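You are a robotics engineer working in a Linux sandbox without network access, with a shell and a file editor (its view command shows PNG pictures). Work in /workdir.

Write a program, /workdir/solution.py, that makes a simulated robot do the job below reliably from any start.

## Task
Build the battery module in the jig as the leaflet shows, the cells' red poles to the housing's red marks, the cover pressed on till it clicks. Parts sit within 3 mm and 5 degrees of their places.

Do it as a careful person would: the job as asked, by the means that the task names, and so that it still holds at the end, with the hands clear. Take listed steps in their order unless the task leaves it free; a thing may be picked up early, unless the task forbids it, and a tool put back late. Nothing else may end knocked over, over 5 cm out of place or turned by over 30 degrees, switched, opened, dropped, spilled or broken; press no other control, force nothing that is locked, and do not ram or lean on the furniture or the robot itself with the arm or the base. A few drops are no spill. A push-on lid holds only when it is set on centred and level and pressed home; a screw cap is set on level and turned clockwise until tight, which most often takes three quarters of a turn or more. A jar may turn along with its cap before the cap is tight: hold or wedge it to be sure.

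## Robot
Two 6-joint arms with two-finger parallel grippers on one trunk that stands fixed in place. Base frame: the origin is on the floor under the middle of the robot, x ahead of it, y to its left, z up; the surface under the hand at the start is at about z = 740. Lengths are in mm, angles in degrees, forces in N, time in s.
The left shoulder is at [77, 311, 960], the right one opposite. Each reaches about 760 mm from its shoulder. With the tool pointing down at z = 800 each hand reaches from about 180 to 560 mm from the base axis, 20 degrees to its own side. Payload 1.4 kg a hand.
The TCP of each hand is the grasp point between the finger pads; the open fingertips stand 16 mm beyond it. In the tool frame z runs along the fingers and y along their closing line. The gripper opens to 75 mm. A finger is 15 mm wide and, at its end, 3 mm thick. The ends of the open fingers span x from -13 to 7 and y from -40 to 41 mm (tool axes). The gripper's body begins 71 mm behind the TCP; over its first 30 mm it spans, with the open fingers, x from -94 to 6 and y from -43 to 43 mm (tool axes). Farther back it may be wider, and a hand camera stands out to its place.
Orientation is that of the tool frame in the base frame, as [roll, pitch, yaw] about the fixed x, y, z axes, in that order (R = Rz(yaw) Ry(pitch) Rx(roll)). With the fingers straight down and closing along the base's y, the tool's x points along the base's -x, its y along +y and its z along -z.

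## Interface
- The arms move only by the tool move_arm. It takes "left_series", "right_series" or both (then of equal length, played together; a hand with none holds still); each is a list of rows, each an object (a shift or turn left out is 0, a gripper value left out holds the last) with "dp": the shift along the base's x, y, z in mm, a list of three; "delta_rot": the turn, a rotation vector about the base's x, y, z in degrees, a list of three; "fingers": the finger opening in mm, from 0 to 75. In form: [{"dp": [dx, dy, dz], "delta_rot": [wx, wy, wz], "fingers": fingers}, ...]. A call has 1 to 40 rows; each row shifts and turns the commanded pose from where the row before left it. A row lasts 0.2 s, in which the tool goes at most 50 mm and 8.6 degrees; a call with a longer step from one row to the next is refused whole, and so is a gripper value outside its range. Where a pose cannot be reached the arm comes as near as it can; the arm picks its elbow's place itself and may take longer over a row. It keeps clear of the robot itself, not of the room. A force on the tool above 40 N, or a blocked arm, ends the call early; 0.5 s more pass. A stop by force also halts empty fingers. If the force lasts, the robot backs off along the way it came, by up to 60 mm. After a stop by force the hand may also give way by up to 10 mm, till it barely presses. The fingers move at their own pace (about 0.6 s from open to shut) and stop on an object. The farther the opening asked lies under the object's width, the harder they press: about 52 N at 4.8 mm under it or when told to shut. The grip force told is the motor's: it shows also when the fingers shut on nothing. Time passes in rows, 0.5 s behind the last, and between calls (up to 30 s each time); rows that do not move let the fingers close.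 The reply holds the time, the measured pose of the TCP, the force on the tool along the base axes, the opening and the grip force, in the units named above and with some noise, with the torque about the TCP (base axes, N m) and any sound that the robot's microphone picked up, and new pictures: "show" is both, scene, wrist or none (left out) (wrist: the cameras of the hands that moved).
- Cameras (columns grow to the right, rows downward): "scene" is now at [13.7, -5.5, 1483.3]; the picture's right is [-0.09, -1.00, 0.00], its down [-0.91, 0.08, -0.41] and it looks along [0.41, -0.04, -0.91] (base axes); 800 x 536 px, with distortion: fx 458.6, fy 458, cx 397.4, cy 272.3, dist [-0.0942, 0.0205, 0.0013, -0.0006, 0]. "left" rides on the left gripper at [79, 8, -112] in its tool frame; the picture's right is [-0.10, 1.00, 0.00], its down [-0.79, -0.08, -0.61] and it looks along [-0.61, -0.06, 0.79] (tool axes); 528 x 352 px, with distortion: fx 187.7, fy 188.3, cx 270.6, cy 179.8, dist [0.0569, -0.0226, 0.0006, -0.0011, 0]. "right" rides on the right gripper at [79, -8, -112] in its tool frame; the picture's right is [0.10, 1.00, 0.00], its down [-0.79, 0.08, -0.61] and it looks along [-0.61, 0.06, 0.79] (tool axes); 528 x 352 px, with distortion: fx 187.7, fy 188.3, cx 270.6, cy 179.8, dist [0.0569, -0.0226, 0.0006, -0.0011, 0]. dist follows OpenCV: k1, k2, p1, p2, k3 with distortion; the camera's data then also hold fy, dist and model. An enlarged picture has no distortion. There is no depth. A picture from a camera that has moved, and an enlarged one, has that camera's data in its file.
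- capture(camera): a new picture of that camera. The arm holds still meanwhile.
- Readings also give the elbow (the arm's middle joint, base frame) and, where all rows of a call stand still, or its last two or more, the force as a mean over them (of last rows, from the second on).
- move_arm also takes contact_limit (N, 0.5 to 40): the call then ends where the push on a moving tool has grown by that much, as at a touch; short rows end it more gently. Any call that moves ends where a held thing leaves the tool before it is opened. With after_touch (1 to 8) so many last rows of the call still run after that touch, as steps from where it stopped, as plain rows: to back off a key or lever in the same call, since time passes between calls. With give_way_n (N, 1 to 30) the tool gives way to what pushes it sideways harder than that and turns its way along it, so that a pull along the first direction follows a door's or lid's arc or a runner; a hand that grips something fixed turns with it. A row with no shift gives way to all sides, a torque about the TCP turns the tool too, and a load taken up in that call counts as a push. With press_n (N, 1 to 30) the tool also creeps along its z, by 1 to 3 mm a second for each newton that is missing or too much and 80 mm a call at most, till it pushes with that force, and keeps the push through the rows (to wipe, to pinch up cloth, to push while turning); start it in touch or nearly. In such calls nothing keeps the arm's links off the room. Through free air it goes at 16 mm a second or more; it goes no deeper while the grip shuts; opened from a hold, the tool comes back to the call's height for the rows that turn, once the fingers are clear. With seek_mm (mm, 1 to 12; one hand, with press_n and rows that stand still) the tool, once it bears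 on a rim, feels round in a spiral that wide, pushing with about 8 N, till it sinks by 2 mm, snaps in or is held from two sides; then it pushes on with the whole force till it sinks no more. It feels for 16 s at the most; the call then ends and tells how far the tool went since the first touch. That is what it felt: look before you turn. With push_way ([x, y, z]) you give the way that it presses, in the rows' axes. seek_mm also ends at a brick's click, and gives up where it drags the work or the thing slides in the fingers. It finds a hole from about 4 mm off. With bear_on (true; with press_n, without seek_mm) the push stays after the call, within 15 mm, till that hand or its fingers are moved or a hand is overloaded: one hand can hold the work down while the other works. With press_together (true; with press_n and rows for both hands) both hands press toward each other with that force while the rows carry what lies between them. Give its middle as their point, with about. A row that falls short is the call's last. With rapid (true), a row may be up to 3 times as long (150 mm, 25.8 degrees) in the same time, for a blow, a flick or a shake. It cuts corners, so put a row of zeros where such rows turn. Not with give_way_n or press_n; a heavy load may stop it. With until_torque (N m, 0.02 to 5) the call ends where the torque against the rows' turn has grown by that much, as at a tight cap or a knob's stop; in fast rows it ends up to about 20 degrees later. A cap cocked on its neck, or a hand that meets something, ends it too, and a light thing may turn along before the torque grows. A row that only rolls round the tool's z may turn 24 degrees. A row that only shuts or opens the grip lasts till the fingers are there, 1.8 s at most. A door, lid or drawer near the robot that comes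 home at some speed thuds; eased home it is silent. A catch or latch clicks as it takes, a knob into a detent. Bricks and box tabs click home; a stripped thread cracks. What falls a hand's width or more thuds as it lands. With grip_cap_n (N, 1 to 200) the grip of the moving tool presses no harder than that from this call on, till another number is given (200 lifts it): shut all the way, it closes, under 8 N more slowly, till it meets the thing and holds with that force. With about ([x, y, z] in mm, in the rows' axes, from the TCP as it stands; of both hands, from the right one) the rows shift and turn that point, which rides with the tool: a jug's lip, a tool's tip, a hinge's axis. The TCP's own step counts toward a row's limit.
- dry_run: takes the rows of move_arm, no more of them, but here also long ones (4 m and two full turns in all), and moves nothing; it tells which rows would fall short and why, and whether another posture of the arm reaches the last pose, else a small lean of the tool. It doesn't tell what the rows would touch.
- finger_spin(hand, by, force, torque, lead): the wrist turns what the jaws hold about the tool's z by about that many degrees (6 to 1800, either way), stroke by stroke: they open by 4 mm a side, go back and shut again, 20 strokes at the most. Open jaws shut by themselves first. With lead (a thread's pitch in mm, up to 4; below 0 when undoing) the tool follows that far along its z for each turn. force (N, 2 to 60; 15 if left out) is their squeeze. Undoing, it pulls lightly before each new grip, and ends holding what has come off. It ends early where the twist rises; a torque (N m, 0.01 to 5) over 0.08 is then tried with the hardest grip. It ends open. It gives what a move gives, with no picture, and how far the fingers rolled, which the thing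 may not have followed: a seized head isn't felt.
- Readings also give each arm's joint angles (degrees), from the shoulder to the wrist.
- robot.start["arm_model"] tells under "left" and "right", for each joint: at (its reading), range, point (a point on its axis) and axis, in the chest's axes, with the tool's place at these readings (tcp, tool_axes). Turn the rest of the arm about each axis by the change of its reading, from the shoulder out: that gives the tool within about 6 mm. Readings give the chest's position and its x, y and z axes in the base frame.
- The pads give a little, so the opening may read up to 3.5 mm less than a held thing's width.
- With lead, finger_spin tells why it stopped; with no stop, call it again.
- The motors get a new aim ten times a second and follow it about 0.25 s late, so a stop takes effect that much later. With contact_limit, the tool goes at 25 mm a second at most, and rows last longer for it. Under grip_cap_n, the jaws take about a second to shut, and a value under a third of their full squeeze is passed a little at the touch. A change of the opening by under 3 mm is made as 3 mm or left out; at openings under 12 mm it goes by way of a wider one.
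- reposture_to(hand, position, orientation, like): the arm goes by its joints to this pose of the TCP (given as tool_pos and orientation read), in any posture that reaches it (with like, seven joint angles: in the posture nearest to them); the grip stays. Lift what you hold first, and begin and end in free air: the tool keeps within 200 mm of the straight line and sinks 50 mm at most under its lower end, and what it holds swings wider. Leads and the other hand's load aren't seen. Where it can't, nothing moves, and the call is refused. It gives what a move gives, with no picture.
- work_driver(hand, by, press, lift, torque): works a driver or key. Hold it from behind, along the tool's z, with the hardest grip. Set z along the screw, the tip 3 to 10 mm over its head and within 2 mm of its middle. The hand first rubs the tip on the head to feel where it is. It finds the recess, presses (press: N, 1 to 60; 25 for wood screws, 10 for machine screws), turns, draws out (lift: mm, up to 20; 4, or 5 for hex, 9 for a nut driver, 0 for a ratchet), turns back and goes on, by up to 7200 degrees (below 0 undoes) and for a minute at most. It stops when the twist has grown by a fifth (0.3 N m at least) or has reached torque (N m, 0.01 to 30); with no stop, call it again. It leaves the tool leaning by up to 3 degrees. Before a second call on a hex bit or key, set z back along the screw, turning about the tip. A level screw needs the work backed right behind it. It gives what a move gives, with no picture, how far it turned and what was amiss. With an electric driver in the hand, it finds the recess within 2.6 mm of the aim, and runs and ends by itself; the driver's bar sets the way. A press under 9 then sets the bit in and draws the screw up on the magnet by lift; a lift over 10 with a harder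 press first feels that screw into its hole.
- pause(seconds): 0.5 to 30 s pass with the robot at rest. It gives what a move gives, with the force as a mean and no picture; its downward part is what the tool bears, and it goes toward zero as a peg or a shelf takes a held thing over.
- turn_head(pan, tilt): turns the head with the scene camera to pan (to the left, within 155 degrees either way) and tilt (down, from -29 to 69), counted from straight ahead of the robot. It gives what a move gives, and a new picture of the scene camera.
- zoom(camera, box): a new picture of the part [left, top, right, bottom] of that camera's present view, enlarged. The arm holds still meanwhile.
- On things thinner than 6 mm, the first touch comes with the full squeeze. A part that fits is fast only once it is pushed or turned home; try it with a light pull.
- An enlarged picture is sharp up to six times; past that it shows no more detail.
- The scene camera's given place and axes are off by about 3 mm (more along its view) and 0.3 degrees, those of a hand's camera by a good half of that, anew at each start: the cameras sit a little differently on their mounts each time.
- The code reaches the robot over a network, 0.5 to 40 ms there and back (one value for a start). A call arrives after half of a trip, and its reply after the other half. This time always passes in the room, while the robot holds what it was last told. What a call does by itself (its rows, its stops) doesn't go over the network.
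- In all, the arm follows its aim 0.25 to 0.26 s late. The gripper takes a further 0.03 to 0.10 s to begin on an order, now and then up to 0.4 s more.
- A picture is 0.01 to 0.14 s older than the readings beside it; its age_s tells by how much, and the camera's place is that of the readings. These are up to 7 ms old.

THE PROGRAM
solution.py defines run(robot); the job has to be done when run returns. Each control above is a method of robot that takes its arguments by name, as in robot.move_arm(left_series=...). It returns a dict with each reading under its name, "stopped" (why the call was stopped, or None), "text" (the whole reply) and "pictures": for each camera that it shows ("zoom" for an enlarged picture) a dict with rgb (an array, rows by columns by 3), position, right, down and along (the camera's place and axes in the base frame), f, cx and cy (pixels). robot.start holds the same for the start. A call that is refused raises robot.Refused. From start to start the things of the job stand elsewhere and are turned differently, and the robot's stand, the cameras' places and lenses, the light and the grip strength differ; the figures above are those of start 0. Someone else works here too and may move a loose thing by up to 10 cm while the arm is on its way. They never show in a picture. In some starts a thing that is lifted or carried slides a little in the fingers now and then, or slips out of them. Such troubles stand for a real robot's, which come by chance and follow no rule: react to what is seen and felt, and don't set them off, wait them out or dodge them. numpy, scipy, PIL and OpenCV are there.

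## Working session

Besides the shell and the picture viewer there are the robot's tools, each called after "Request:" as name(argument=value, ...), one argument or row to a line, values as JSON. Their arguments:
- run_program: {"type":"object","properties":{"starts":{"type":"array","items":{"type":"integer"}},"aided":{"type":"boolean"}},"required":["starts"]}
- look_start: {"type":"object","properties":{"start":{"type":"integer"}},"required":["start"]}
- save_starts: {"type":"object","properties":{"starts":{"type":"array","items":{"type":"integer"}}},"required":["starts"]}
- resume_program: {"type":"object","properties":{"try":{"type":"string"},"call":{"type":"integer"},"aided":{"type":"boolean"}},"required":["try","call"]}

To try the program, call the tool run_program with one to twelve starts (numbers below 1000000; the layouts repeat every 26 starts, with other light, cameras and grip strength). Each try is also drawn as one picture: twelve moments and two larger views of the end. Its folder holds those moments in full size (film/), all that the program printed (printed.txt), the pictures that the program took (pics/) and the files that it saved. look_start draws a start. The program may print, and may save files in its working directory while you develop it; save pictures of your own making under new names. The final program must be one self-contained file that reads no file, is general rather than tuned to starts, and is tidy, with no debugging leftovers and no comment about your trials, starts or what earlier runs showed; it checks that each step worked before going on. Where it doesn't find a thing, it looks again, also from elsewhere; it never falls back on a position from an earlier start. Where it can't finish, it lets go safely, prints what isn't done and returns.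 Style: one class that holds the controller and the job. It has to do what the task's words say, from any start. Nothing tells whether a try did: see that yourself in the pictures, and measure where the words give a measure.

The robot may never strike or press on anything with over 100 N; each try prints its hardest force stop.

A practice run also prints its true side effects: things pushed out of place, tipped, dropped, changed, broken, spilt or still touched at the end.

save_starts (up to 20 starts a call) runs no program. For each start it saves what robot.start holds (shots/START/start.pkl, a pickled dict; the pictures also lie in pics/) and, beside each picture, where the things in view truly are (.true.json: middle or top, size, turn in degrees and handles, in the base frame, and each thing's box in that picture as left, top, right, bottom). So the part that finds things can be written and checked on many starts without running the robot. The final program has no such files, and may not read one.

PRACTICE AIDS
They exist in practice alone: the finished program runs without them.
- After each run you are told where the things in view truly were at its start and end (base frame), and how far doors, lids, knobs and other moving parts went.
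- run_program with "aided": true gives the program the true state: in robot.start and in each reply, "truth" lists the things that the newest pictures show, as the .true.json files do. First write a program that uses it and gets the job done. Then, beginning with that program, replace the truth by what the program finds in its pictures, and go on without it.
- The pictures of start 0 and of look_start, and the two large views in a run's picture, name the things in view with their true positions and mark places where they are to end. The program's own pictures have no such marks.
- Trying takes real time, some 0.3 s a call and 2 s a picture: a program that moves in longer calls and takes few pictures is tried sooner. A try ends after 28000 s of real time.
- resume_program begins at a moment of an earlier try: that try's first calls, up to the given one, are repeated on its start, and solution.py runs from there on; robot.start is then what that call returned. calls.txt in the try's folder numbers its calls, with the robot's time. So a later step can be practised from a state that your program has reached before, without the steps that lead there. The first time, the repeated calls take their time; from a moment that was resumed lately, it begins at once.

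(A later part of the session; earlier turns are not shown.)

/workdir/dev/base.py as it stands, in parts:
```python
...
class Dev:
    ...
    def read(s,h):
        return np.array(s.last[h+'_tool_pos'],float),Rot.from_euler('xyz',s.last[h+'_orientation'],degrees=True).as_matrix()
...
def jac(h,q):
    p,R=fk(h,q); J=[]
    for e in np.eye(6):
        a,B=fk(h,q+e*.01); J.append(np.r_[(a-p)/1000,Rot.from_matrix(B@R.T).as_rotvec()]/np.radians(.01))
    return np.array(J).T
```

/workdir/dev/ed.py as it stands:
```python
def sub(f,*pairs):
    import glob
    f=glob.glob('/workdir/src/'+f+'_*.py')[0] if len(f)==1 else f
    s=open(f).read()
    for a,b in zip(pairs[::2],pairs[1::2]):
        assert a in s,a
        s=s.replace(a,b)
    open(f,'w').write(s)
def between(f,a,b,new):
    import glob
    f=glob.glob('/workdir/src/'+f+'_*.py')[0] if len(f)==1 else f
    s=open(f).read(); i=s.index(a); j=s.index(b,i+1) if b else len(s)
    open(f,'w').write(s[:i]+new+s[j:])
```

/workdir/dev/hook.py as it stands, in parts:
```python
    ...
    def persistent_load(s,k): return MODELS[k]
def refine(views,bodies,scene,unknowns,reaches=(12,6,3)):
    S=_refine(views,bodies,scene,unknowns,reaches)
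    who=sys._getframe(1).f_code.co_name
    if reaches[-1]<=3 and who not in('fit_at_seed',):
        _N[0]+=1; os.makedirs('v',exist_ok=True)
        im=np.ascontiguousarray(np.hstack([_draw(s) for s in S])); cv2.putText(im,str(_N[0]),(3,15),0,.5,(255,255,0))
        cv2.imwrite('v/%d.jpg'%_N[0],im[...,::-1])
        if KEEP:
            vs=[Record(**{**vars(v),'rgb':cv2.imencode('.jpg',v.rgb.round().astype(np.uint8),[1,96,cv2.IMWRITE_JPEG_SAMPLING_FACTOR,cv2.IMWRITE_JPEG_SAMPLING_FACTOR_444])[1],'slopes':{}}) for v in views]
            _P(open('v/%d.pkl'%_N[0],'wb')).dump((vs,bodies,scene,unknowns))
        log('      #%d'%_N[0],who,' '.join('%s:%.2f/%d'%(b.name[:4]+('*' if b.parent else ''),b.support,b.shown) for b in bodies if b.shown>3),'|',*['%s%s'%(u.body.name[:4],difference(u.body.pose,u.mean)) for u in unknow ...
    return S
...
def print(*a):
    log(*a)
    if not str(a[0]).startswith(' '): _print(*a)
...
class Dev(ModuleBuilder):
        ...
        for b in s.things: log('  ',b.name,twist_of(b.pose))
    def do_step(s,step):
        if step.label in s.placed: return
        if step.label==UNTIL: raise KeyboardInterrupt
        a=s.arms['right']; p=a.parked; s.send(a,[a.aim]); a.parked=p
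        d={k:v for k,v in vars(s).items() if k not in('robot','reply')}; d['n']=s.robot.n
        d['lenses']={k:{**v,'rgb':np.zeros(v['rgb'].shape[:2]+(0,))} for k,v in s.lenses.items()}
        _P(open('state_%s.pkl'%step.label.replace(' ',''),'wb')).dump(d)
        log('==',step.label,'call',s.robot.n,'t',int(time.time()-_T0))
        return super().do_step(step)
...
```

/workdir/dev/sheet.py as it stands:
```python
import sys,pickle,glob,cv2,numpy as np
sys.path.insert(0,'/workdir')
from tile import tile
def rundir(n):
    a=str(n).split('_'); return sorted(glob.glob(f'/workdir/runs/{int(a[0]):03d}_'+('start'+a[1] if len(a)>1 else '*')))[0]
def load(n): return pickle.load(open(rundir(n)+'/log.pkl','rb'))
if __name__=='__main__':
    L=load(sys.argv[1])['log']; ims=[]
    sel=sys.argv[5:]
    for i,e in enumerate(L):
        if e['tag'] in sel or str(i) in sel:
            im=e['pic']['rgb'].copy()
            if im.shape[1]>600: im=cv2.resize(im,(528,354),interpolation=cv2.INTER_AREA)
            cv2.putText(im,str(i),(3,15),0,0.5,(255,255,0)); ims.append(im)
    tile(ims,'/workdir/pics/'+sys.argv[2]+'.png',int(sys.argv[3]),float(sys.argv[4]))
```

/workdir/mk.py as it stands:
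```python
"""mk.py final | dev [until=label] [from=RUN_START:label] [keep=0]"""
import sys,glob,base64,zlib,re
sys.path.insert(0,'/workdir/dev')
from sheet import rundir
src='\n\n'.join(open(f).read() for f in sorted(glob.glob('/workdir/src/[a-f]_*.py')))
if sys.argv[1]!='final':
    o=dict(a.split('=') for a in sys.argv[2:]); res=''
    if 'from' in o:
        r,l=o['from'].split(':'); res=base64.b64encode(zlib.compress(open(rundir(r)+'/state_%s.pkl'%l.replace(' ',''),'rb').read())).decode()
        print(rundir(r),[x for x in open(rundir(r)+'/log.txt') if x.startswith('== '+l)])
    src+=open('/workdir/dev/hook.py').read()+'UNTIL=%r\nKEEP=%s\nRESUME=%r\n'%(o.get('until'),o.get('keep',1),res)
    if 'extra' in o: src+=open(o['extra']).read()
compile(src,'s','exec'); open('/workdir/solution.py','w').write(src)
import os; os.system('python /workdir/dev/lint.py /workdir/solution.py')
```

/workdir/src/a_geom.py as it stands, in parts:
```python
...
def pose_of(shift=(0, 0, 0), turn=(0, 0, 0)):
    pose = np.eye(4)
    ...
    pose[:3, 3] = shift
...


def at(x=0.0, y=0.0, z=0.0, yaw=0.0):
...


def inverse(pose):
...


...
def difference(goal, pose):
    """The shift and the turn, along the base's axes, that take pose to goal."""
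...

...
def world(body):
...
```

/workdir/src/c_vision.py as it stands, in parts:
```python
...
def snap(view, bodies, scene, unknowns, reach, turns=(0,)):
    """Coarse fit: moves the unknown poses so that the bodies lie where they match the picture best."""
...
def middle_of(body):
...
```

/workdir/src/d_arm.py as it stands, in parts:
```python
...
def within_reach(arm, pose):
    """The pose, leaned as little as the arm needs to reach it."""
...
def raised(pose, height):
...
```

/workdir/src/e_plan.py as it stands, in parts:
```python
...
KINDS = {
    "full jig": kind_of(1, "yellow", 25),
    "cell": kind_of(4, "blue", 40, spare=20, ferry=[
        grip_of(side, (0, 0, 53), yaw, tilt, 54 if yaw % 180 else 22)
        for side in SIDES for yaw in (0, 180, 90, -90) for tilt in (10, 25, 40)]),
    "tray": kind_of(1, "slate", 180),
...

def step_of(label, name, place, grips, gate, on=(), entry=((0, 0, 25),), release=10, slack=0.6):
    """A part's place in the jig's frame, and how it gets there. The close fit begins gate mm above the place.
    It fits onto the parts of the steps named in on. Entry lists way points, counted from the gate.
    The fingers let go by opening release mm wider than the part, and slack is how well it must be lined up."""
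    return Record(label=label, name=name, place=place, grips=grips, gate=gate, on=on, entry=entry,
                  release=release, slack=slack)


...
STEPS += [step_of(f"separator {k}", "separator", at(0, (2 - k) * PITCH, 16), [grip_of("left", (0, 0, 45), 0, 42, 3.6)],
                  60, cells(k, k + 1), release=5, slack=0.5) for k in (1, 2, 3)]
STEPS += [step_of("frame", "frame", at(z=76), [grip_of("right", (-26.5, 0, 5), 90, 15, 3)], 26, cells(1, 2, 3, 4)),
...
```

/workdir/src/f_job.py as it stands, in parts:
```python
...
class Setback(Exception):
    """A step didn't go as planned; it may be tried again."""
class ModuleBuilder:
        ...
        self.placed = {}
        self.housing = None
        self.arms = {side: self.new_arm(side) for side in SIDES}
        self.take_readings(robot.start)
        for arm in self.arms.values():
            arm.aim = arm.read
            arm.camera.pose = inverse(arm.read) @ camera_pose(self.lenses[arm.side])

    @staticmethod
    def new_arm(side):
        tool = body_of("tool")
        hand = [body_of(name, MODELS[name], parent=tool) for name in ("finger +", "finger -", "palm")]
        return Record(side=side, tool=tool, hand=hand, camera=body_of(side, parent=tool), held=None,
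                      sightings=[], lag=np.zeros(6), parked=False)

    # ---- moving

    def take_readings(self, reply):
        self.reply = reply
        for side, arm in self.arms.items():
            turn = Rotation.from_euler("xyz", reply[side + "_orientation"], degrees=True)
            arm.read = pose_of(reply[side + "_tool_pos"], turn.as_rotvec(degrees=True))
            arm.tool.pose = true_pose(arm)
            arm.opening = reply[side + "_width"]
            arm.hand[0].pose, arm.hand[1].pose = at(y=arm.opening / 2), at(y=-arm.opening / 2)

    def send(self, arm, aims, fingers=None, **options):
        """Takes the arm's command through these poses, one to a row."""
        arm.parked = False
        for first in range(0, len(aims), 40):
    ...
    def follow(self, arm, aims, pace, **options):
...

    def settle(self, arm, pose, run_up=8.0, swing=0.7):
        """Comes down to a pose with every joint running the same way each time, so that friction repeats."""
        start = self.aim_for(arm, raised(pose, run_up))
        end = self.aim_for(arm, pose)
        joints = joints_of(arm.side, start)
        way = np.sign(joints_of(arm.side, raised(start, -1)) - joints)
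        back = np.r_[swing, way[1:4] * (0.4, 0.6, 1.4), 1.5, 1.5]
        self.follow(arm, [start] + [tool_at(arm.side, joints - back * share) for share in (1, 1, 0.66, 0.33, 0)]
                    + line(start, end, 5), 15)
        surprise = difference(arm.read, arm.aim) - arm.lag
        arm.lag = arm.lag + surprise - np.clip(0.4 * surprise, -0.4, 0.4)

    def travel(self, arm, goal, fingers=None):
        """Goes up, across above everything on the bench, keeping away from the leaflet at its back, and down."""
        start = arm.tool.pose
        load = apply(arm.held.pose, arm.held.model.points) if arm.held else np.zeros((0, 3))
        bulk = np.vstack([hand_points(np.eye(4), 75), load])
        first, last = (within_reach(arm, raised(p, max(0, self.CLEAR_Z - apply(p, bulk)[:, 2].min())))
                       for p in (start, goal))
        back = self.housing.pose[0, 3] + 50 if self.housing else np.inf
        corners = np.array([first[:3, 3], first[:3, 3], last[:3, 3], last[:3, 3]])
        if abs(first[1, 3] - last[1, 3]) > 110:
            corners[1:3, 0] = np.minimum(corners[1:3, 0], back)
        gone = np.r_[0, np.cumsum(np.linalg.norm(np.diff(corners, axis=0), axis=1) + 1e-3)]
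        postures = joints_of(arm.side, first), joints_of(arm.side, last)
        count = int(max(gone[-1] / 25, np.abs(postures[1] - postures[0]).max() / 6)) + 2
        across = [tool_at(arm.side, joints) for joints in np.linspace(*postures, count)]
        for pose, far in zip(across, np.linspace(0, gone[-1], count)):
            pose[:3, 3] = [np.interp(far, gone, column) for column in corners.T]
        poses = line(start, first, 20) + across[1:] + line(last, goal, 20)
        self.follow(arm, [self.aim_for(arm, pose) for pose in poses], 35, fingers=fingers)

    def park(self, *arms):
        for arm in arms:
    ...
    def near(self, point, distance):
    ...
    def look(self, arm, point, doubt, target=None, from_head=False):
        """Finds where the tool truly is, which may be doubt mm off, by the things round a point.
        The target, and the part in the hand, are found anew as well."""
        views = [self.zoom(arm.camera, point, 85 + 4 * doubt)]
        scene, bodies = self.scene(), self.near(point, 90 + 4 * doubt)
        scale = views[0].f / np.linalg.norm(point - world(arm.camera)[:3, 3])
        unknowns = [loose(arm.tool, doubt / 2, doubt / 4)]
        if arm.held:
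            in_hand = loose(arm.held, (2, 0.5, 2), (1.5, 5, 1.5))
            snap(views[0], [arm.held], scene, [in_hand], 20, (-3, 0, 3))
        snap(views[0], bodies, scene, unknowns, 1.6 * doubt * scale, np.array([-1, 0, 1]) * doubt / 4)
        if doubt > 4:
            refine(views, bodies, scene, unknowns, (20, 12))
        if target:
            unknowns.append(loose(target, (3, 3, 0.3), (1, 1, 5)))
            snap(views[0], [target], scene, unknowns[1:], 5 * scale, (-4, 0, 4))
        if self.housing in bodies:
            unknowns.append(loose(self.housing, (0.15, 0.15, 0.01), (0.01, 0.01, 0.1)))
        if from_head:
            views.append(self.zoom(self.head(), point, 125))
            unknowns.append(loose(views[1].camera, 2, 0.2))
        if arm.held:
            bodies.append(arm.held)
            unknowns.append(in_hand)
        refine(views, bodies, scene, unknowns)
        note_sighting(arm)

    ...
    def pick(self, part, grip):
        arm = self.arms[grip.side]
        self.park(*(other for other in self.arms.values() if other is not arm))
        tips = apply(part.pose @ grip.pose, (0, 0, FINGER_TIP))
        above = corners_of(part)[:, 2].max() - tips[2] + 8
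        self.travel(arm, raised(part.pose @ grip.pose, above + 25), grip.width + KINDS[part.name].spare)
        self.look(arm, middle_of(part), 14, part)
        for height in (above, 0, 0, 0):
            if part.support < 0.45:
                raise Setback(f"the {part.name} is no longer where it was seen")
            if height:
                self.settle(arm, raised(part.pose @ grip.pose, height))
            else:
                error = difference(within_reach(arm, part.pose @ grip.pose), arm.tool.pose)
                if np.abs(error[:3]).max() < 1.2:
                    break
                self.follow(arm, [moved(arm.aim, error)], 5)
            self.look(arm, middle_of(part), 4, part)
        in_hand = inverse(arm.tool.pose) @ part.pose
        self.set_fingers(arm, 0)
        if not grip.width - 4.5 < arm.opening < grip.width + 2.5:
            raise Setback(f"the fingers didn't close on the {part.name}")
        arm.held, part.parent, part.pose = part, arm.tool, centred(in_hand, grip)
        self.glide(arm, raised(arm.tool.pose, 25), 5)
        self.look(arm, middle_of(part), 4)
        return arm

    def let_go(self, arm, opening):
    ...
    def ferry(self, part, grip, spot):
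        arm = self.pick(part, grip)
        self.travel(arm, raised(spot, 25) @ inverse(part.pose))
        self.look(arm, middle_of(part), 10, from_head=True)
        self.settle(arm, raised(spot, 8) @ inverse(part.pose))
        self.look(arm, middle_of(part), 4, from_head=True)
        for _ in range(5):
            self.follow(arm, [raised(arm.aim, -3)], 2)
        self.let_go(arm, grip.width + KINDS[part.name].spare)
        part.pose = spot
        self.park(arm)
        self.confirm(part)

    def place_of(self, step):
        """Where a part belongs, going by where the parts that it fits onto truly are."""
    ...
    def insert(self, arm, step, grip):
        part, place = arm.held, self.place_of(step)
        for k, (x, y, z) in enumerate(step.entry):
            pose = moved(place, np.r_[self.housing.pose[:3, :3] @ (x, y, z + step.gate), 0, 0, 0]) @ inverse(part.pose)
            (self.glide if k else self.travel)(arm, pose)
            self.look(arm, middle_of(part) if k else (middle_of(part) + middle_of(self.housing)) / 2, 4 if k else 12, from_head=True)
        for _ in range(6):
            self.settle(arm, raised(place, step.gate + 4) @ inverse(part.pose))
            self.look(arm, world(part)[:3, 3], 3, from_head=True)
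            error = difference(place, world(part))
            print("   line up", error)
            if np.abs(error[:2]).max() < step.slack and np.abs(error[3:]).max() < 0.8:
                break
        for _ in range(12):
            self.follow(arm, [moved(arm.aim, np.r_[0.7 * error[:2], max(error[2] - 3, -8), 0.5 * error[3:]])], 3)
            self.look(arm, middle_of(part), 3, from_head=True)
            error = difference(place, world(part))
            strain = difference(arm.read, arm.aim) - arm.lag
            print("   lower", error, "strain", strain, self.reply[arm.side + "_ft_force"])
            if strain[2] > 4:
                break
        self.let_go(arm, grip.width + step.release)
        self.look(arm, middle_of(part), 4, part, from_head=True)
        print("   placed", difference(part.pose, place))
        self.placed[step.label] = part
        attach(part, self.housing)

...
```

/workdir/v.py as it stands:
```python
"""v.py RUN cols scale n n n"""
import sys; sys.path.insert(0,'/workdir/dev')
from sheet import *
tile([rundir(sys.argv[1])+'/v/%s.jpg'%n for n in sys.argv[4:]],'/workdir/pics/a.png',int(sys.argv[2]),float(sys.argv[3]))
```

```bash
cd /workdir/dev && python - <<'E'
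from base import *
np.set_printoptions(precision=2,suppress=True,linewidth=200,formatter={'float':lambda x:'%.1f'%x})
O=pickle.load(open('arm7_0.pkl','rb'))
q0=O[0][4][1]
for o in O[:16]+O[28:46]:
    tau=jac('right',o[4][1]).T@np.r_[o[5]['right_ft_force'],o[5]['right_torque']]
    print(o[0][0],o[1][:3,3]-[490,-50,885],o[2][:3,3]-[490,-50,885],'dq*10',((o[4][1]-q0)*10).round().astype(int),'qc*10',((o[4][0]-q0)*10).round().astype(int),'tau*10',(tau*10).round().astype(int))
E
```

```text
s [0.0 0.0 0.0] [-0.8 1.5 2.1] dq*10 [0 0 0 0 0 0] qc*10 [-1  6 -6  5  5  6] tau*10 [-2 12 31 25  0 -3]
s [1.0 0.0 0.0] [0.1 1.4 1.6] dq*10 [-1  2 -2  0  0  0] qc*10 [-1  8 -9  7  5  5] tau*10 [-5 10 26 21  1 -3]
s [2.0 0.0 0.0] [2.2 1.0 2.7] dq*10 [-2  4 -9  3  0  0] qc*10 [ -2  10 -13   8   5   5] tau*10 [-2 14 29 22  0 -2]
s [3.0 0.0 0.0] [3.3 1.4 2.2] dq*10 [ -3   8 -13   4   0   0] qc*10 [ -3  12 -17   9   5   4] tau*10 [ 2  7 27 24 -1 -2]
s [4.0 0.0 0.0] [3.3 1.3 2.1] dq*10 [ -2   8 -13   5   1   0] qc*10 [ -3  14 -20  11   4   4] tau*10 [ 1 14 27 20 -1 -2]
s [5.0 0.0 0.0] [4.8 0.9 1.3] dq*10 [ -4  11 -17   5   1   0] qc*10 [ -4  17 -24  12   4   3] tau*10 [-1 10 28 24  0 -3]
s [6.0 0.0 0.0] [6.3 1.9 1.2] dq*10 [ -4  15 -24   7   0   0] qc*10 [ -4  19 -28  14   4   2] tau*10 [-4 16 33 25  1 -3]
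s [7.0 0.0 0.0] [7.7 1.8 1.8] dq*10 [ -5  17 -28   9   0   0] qc*10 [ -5  21 -32  15   4   2] tau*10 [-4 12 29 23  1 -2]
s [6.0 0.0 0.0] [7.3 1.8 1.7] dq*10 [ -4  18 -29  11   1   0] qc*10 [ -4  19 -28  14   4   2] tau*10 [-2 -2  1  2  0 -1]
s [5.0 0.0 0.0] [6.0 1.6 0.5] dq*10 [ -4  17 -26  10   0   0] qc*10 [ -4  17 -24  12   4   3] tau*10 [  1  -8 -14 -10  -1   1]
s [4.0 0.0 0.0] [5.1 1.3 -0.5] dq*10 [ -4  17 -23   9   1   0] qc*10 [ -3  14 -20  11   4   4] tau*10 [  4 -10 -21 -17  -2   1]
s [3.0 0.0 0.0] [2.1 0.1 -2.1] dq*10 [ -3  14 -16   9   1   1] qc*10 [ -3  12 -17   9   5   4] tau*10 [  4  -8 -25 -22  -2   2]
s [2.0 0.0 0.0] [2.1 0.1 -2.1] dq*10 [ -3  14 -16   9   1   1] qc*10 [ -2  10 -13   8   5   5] tau*10 [ -2  -6 -25 -23   0   2]
s [1.0 0.0 0.0] [0.3 -0.1 -2.4] dq*10 [ -2  12 -12  10   1   0] qc*10 [-1  8 -9  7  5  5] tau*10 [  4  -7 -27 -24  -2   2]
s [0.0 0.0 0.0] [-1.5 -0.3 -1.9] dq*10 [-1  8 -7 10  0  0] qc*10 [-1  6 -6  5  5  6] tau*10 [ -2 -10 -29 -24   0   1]
s [0.0 1.0 0.0] [-1.5 -0.2 -1.9] dq*10 [-1  9 -8 10  0  0] qc*10 [ 0  7 -8  7  6  7] tau*10 [ 2  7  3 -1 -1  0]
s [0.0 0.0 0.0] [-0.7 0.4 -2.3] dq*10 [ -1  11 -10  10   2   5] qc*10 [-1  6 -6  5  5  6] tau*10 [  4 -10 -27 -23  -2   2]
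s [0.0 0.0 1.0] [-0.9 0.4 -0.8] dq*10 [ -1   9 -10  11   3   6] qc*10 [-1  5 -7  7  5  6] tau*10 [  4  -7 -26 -23  -2   3]
s [0.0 0.0 2.0] [-0.5 0.8 -0.4] dq*10 [ -1   9 -11  10   2   6] qc*10 [-1  5 -9  9  5  6] tau*10 [ 1 13 13  6 -1 -1]
s [0.0 0.0 3.0] [-0.4 0.4 -0.2] dq*10 [ -1   8 -10  10   2   5] qc*10 [ -1   5 -11  12   5   6] tau*10 [ 3  9 -1 -6 -2  1]
s [0.0 0.0 4.0] [-0.3 0.4 0.0] dq*10 [-1  8 -9  9  3  5] qc*10 [ -1   4 -12  14   5   6] tau*10 [ 1 12  6  0 -1  1]
s [0.0 0.0 5.0] [0.2 0.8 1.6] dq*10 [ -1   7 -12  11   3   6] qc*10 [ -1   4 -14  16   5   6] tau*10 [ 3 19 11  1 -2  0]
s [0.0 0.0 6.0] [0.8 0.8 4.3] dq*10 [ -1   5 -15  13   3   5] qc*10 [ -1   4 -16  18   5   6] tau*10 [  3   4 -11 -13  -2   2]
s [0.0 0.0 7.0] [0.7 1.0 5.5] dq*10 [ -1   6 -19  17   2   5] qc*10 [ -1   3 -18  20   5   6] tau*10 [ 5 13 11  4 -2  0]
s [0.0 0.0 6.0] [0.3 1.1 5.4] dq*10 [  0   6 -18  18   3   6] qc*10 [ -1   4 -16  18   5   6] tau*10 [ 4  9  1 -4 -2  1]
s [0.0 0.0 5.0] [-0.8 -0.2 3.6] dq*10 [ -1   5 -14  17   2   5] qc*10 [ -1   4 -14  16   5   6] tau*10 [ 0  2 -8 -9  0  1]
s [0.0 0.0 4.0] [-0.6 -0.2 3.6] dq*10 [ -2   6 -15  17   2   5] qc*10 [ -1   4 -12  14   5   6] tau*10 [ 4  8  5  1 -2  0]
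s [0.0 0.0 3.0] [-0.9 -0.8 3.2] dq*10 [ -2   6 -14  18   2   5] qc*10 [ -1   5 -11  12   5   6] tau*10 [  3 -10 -18 -13  -1   2]
s [0.0 0.0 2.0] [-0.9 -1.0 2.4] dq*10 [ -2   6 -12  16   2   6] qc*10 [-1  5 -9  9  5  6] tau*10 [ -3  -6 -14 -11   0   1]
s [0.0 0.0 1.0] [-0.8 -0.8 1.2] dq*10 [ -2   7 -11  14   2   6] qc*10 [-1  5 -7  7  5  6] tau*10 [  2 -11 -18 -13  -1   2]
s [0.0 0.0 0.0] [-1.7 -1.0 -0.3] dq*10 [-2  5 -5  9  2  5] qc*10 [-1  6 -6  5  5  6] tau*10 [  8  -9 -19 -14  -3   2]
w [0.0 0.0 0.0] [-1.4 -0.9 -0.4] dq*10 [-2  6 -6 10  2  5] qc*10 [-1  6 -6  5  5  6] tau*10 [  5  -7 -14 -10  -2   1]
w [0.0 0.0 0.0] [-1.5 -1.0 -0.4] dq*10 [-2  5 -5  9  2  5] qc*10 [-1  6 -6  5  5  6] tau*10 [ -2  -6 -12  -9   1   0]
w [0.0 0.0 0.0] [-1.5 -1.0 -0.4] dq*10 [-2  5 -5  9  2  5] qc*10 [-1  6 -6  5  5  6] tau*10 [-1 -1 -7 -6  0  0]
```

```bash
cd /workdir && python - <<'E'
import sys; sys.path.insert(0,'dev')
from ed import *
between('f','    def settle(','    def travel(','''    @staticmethod
    def strain(arm):
        """How much farther than in free air the tool is from its command: a measure of how hard it is pushed."""
        return difference(arm.read, arm.aim) - arm.lag

    def note_lag(self, arm, share=1.0):
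        arm.lag = arm.lag + share * self.strain(arm)

    def nudge(self, arm, step, pivot=None):
        """Shifts the command, and turns it about a point."""
        lever = at(*(np.zeros(3) if pivot is None else pivot - arm.tool.pose[:3, 3]) + arm.aim[:3, 3])
        self.follow(arm, [lever @ pose_of(step[:3], step[3:]) @ inverse(lever) @ arm.aim], 3)

''')
sub('f','''35, fingers=fingers)
''','''35, fingers=fingers)
        self.note_lag(arm)
''','''        snap(views[0], bodies, scene, unknowns, 1.6 * doubt * scale, np.array([-1, 0, 1]) * doubt / 4)
        if doubt > 4:
''','''        if bodies:
            snap(views[0], bodies, scene, unknowns, 1.6 * doubt * scale, np.array([-1, 0, 1]) * doubt / 4)
        if bodies and doubt > 4:
''','self.near(point, 90 + 4 * doubt)','self.near(point, 130 + 4 * doubt)')
between('f','        for height in (above, 0, 0, 0):','        in_hand = inverse(arm.tool.pose)','''        for _ in range(10):
            if part.support < 0.45:
                raise Setback(f"the {part.name} is no longer where it was seen")
            error = difference(within_reach(arm, part.pose @ grip.pose), arm.tool.pose)
            print("   approach", error)
            height, aside = -error[2], np.linalg.norm(error[:2])
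            if abs(height) < 1.2 and aside < 1.5:
                break
            keep = above if height > above + 10 or (height > above - 5 and aside > 3) else 5 * (height > 12)
            self.nudge(arm, np.r_[error[:2] * (1 if aside > 3 else 0.7), keep - height, error[3:] * (height > 8)])
            self.look(arm, middle_of(part), 4, part)
''')
between('f','''        self.settle(arm, raised(spot, 8)''','''        self.let_go(arm, grip.width + KINDS''','''        for _ in range(10):
            error = difference(spot, world(part))
            self.nudge(arm, np.r_[0, 0, min(error[2] + 5, -4), error[3:] * (error[2] < -10)])
            if self.strain(arm)[2] > 3:
                break
''')
between('f','''        for _ in range(6):
            self.settle''','''        self.let_go(arm, grip.width + step.release)''','''        self.lower(arm, step)
''')
sub('f','''    def do_step(''','''    def lower(self, arm, step):
        """Steers the held part down into its place, a look to each small step."""
        part, blocked = arm.held, 0
        for _ in range(40):
            error = difference(self.place_of(step), world(part))
            height, over = -error[2], -error[2] - step.gate
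            if over > 2:
                self.note_lag(arm, 0.6)
            strain = self.strain(arm)
            print("   lower", error, "over %.1f strain" % over, strain, self.reply[arm.side + "_ft_force"])
            if height < step.drop + 1.5 and (step.drop or strain[2] > 2):
                return
            blocked += strain[2] > 4
            if blocked > 6:
                return
            lined_up = np.abs(error[:2]).max() < step.slack and np.abs(error[3:]).max() < 1.2
            if over > 2:
                sink = max(1.5, 0.35 * over)
            elif over > -3:
                sink = 2.5 if lined_up else 0.5
            else:
                sink = np.clip(height - step.drop, 2.5, 8)
            shift = np.clip(0.7 * error[:2], strain[:2] - 4, strain[:2] + 4) if over < 2 else 0.75 * error[:2]
            turn = 0.6 * error[3:] * (np.abs(error[3:]) > (0.2 if over > 6 else 0.7))
            self.nudge(arm, np.r_[shift, -min(sink, 6 - strain[2] + 2 * (over < -3)), turn], world(part)[:3, 3])
            self.look(arm, (world(part)[:3, 3] + middle_of(part)) / 2, 3, from_head=True)

    def do_step(''')
sub('e','release=10, slack=0.6)','release=10, slack=0.7, drop=0)','slack=slack)','slack=slack, drop=drop)','release=5, slack=0.5)','release=5, slack=0.5, drop=22)')
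s=open('dev/hook.py').read()
s=s.replace("if u.body.name!='scene'],*['%s%s'%(u.body.name[:4],difference(u.body.pose,u.mean)) for u in unknowns[3:] if u.body.parent])","if u.body.name!='scene' and np.abs(difference(u.body.pose,u.mean)).max()>.5])").replace("unknowns[:3]","unknowns").replace("('*' if b.parent else '')","('*' if b.parent and b.parent.name=='tool' else '')").replace("b.shown>3","b.shown>15 or (b.parent and b.parent.name=='tool')")
open('dev/hook.py','w').write(s)
E
python mk.py dev "until=frame" "from=13:cell 2"; python v.py 13 2 1 42 45 56 67
```

```text
unused tilt_of
/workdir/runs/013_start0 ['== cell 2 call 182 t 221\n']
```

Request:
resume_program(
  try="runs/013_start0",
  call=182,
)

```text
start 0: the program crashed; ended at 174 s after 0 calls; force stops 0; side effects: none; picture: runs/014_start0/film.png
truly, at the start (base frame, mm): prismatic cell middle [519.0, 278.0, 783.0], turned -116.0 degrees; prismatic cell middle [395.0, 202.0, 783.0], turned -117.0 degrees; prismatic cell middle [371.0, 62.0, 783.0], turned -69.0 degrees; prismatic cell middle [461.0, 120.0, 783.0], turned -109.0 degrees; cell separator middle [620.0, 231.0, 777.0], turned -90.0 degrees; cell separator middle [620.0, 184.0, 777.0], turned -90.0 degrees; cell separator middle [620.0, 139.0, 777.0], turned -90.0 degrees; pole frame middle [630.0, -196.0, 746.0], turned -92.0 degrees; sense board middle [529.0, -245.0, 762.0], turned -90.0 degrees; bus bar middle [490.0, -237.0, 757.0], turned -91.0 degrees; bus bar middle [479.0, -295.0, 757.0], turned -90.0 degrees; bus bar middle [482.0, -361.0, 757.0], turned -93.0 degrees; red terminal pillar middle [529.0, -330.0, 764.0], turned -90.0 degrees; black terminal pillar middle [529.0, -380.0, 764.0],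 turned -90.0 degrees; vented cover middle [693.0, -406.0, 777.0], turned -74.0 degrees
truly, at the end (base frame, mm): prismatic cell middle [519.0, 278.0, 783.0], turned -116.0 degrees; prismatic cell middle [395.0, 202.0, 783.0], turned -117.0 degrees; prismatic cell middle [514.0, -10.0, 795.0], turned -90.0 degrees; prismatic cell middle [515.0, -91.0, 795.0], turned 90.0 degrees; cell separator middle [620.0, 231.0, 777.0], turned -90.0 degrees; cell separator middle [620.0, 184.0, 777.0], turned -90.0 degrees; cell separator middle [620.0, 139.0, 777.0], turned -90.0 degrees; pole frame middle [630.0, -196.0, 746.0], turned -92.0 degrees; sense board middle [529.0, -245.0, 762.0], turned -90.0 degrees; bus bar middle [490.0, -237.0, 757.0], turned -91.0 degrees; bus bar middle [479.0, -295.0, 757.0], turned -90.0 degrees; bus bar middle [482.0, -361.0, 757.0], turned -93.0 degrees; red terminal pillar middle [529.0, -330.0, 764.0], turned -90.0 degrees; black terminal pillar middle [529.0, -380.0, 764.0], turned -90.0 degrees; vented cover middle [693.0, -406.0, 777.0], turned -74.0 degrees; four-cell housing middle [514.0, -51.0, 799.0], turned -90.0 degrees
Traceback (most recent call last):
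  File "solution.py", line 1297, in run
    d=Dev(_R(robot,0))
  File "solution.py", line 858, in __init__
    arm.camera.pose = inverse(arm.read) @ camera_pose(self.lenses[arm.side])
                                                      ~~~~~~~~~~~^^^^^^^^^^
KeyError: 'left'
```

View /workdir/pics/a.png

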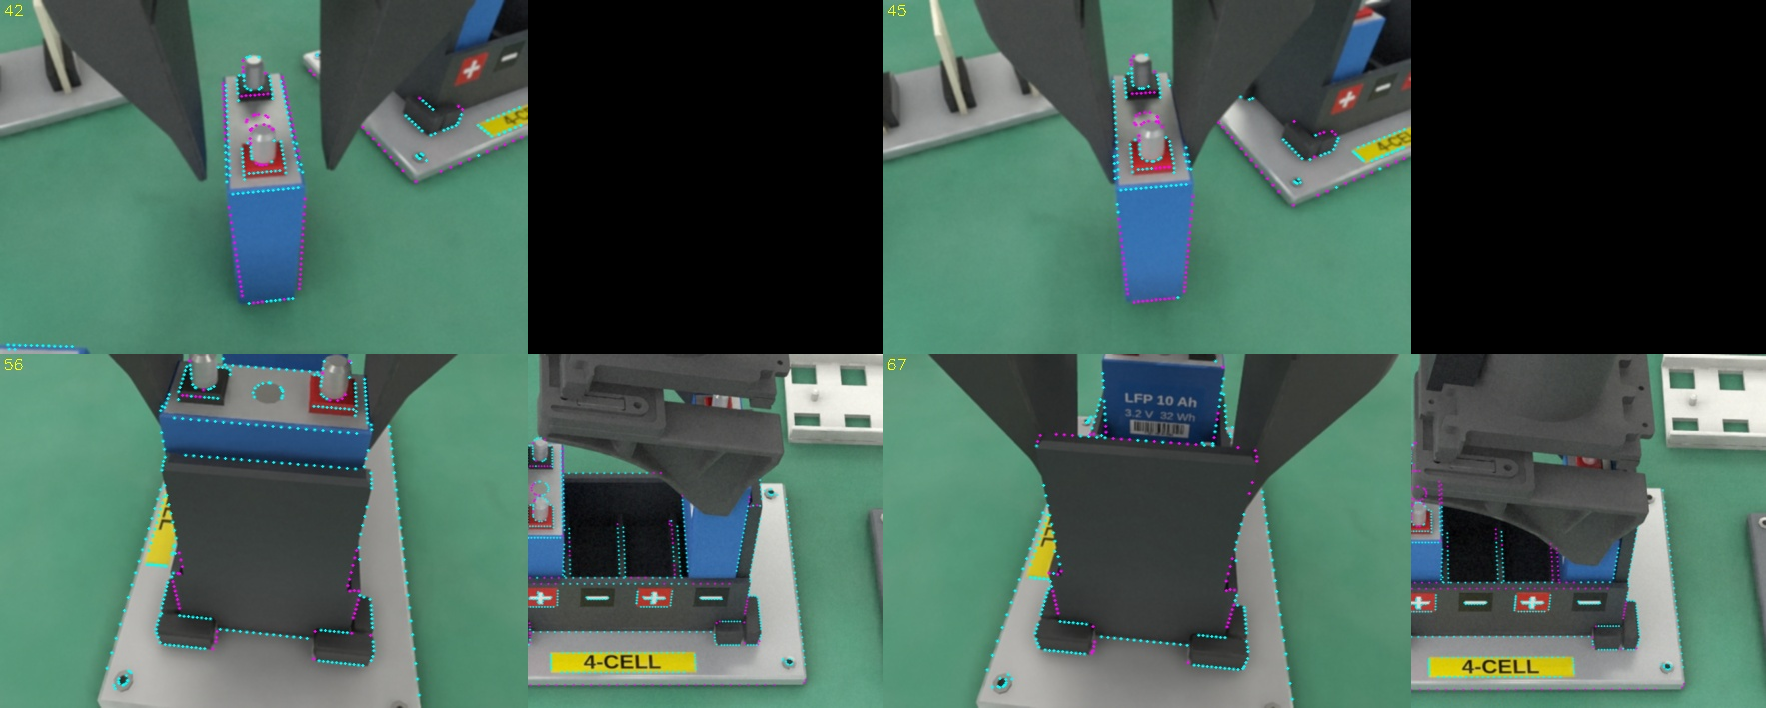

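```bash
cd /workdir && ls && wc -l src/*.py dev/hook.py mk.py && cat dev/hook.py mk.py l.sh v.py dev/ed.py
```

```text
dev
l.sh
mk.py
pics
runs
shots
solution.py
src
start0
tile.py
v.py
  153 src/a_geom.py
  127 src/b_models.py
  345 src/c_vision.py
  137 src/d_arm.py
   62 src/e_plan.py
  395 src/f_job.py
   72 dev/hook.py
   14 mk.py
 1305 total


# ======================================================================== DEV HOOKS
import pickle, time, os, traceback, sys
np.set_printoptions(precision=1,suppress=True,linewidth=220)
_refine=refine; _N=[0]; _ON=[True]
def _draw(s):
    im=np.clip(s.view.rgb,0,255); im=(255*(im/255)**.75).astype(np.uint8)
    p,g=misfit(s); px=project(s.view,p)
    for (u,v),ok in zip(px,np.abs(g)<2.5*s.noise): cv2.circle(im,(int(u*16),int(v*16)),14,(0,255,255) if ok else (255,0,255),-1,cv2.LINE_AA,4)
    if s.view.camera.name!='scene': im=im[::-1,::-1]
    else: im=im[:,130:670]
    return cv2.resize(im,(int(im.shape[1]*354/im.shape[0]),354),interpolation=cv2.INTER_AREA)
class _P(pickle.Pickler):
    def persistent_id(s,o):
        if type(o) is Record:
            for k,m in MODELS.items():
                if o is m: return k
class _U(pickle.Unpickler):
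    def persistent_load(s,k): return MODELS[k]
def refine(views,bodies,scene,unknowns,reaches=(12,6,3)):
    S=_refine(views,bodies,scene,unknowns,reaches)
    who=sys._getframe(1).f_code.co_name
    if reaches[-1]<=3 and who not in('fit_at_seed',):
        _N[0]+=1; os.makedirs('v',exist_ok=True)
        im=np.ascontiguousarray(np.hstack([_draw(s) for s in S])); cv2.putText(im,str(_N[0]),(3,15),0,.5,(255,255,0))
        cv2.imwrite('v/%d.jpg'%_N[0],im[...,::-1])
        if KEEP:
            vs=[Record(**{**vars(v),'rgb':cv2.imencode('.jpg',v.rgb.round().astype(np.uint8),[1,96,cv2.IMWRITE_JPEG_SAMPLING_FACTOR,cv2.IMWRITE_JPEG_SAMPLING_FACTOR_444])[1],'slopes':{}}) for v in views]
            _P(open('v/%d.pkl'%_N[0],'wb')).dump((vs,bodies,scene,unknowns))
        log('      #%d'%_N[0],who,' '.join('%s:%.2f/%d'%(b.name[:4]+('*' if b.parent and b.parent.name=='tool' else ''),b.support,b.shown) for b in bodies if b.shown>15 or (b.parent and b.parent.name=='tool')),'|',*['%s%s'%(u.body.name[:4],difference(u.body.pose,u.mean)) for u in unknowns if u.body.name!='scene' and np.abs(difference(u.body.pose,u.mean)).max()>.5])
    return S
_print=print; _LOG=[]
def log(*a):
    with open('log.txt','a') as f: _print(*a,file=f)
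def print(*a):
    log(*a)
    if not str(a[0]).startswith(' '): _print(*a)
class _R:
    def __init__(s,r,n): s.r=r; s.n=n; s.start=r.start; s.Refused=r.Refused
    def __getattr__(s,k):
        def f(**kw):
            s.n+=1; r=getattr(s.r,k)(**kw)
            if k=='move_arm':
                h='left' if 'left_series' in kw else 'right'
                extra=[l for l in r['text'].split('\n') if l and not l.startswith(('left_','right_','left joints','right joints','clock','chest','head'))]
                log('     c%d'%s.n,sys._getframe(2).f_code.co_name,sys._getframe(3).f_code.co_name,h[0],len(kw[h+'_series']),np.array(r[h+'_tool_pos']),'F',np.array(r[h+'_ft_force']),'w',r[h+'_width'],r[h+'_grip_force'],r['stopped'] or '',*extra)
            return r
        return f
class Dev(ModuleBuilder):
    def survey(s):
        if RESUME:
            import base64,io,zlib
            d=_U(io.BytesIO(zlib.decompress(base64.b64decode(RESUME)))).load(); s.robot.n=d.pop('n'); vars(s).update(d)
        else: super().survey()
        for b in s.things: log('  ',b.name,twist_of(b.pose))
    def do_step(s,step):
        if step.label in s.placed: return
        if step.label==UNTIL: raise KeyboardInterrupt
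        a=s.arms['right']; p=a.parked; s.send(a,[a.aim]); a.parked=p
        d={k:v for k,v in vars(s).items() if k not in('robot','reply')}; d['n']=s.robot.n
        d['lenses']={k:{**v,'rgb':np.zeros(v['rgb'].shape[:2]+(0,))} for k,v in s.lenses.items()}
        _P(open('state_%s.pkl'%step.label.replace(' ',''),'wb')).dump(d)
        log('==',step.label,'call',s.robot.n,'t',int(time.time()-_T0))
        return super().do_step(step)
_T0=time.time()
def run(robot):
    d=Dev(_R(robot,0))
    try: d.build()
    except KeyboardInterrupt: d.park(*d.arms.values())
    except Exception: print(traceback.format_exc()[-900:])
    log('real',time.time()-_T0)
"""mk.py final | dev [until=label] [from=RUN_START:label] [keep=0]"""
import sys,glob,base64,zlib,re
sys.path.insert(0,'/workdir/dev')
from sheet import rundir
src='\n\n'.join(open(f).read() for f in sorted(glob.glob('/workdir/src/[a-f]_*.py')))
if sys.argv[1]!='final':
    o=dict(a.split('=') for a in sys.argv[2:]); res=''
    if 'from' in o:
        r,l=o['from'].split(':'); res=base64.b64encode(zlib.compress(open(rundir(r)+'/state_%s.pkl'%l.replace(' ',''),'rb').read())).decode()
        print(rundir(r),[x for x in open(rundir(r)+'/log.txt') if x.startswith('== '+l)])
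    src+=open('/workdir/dev/hook.py').read()+'UNTIL=%r\nKEEP=%s\nRESUME=%r\n'%(o.get('until'),o.get('keep',1),res)
    if 'extra' in o: src+=open(o['extra']).read()
compile(src,'s','exec'); open('/workdir/solution.py','w').write(src)
import os; os.system('python /workdir/dev/lint.py /workdir/solution.py')
#!/bin/bash
# l.sh RUN 'from' 'to' [grep -v pattern]
d=$(python -c "import sys;sys.path.insert(0,'/workdir/dev');from sheet import rundir;print(rundir('$1'))")
sed -n "/== $2/,/== ${3:-zzz}/p" $d/log.txt | grep -Ev "${4:-^\$}" | sed -E 's/ +/ /g; s/\[ /[/g; s/\. /  /g; s/ +/ /g; s/ follow//' | cut -c1-${W:-200}
"""v.py RUN cols scale n n n"""
import sys; sys.path.insert(0,'/workdir/dev')
from sheet import *
tile([rundir(sys.argv[1])+'/v/%s.jpg'%n for n in sys.argv[4:]],'/workdir/pics/a.png',int(sys.argv[2]),float(sys.argv[3]))
def sub(f,*pairs):
    import glob
    f=glob.glob('/workdir/src/'+f+'_*.py')[0] if len(f)==1 else f
    s=open(f).read()
    for a,b in zip(pairs[::2],pairs[1::2]):
        assert a in s,a
        s=s.replace(a,b)
    open(f,'w').write(s)
def between(f,a,b,new):
    import glob
    f=glob.glob('/workdir/src/'+f+'_*.py')[0] if len(f)==1 else f
    s=open(f).read(); i=s.index(a); j=s.index(b,i+1) if b else len(s)
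    open(f,'w').write(s[:i]+new+s[j:])
```

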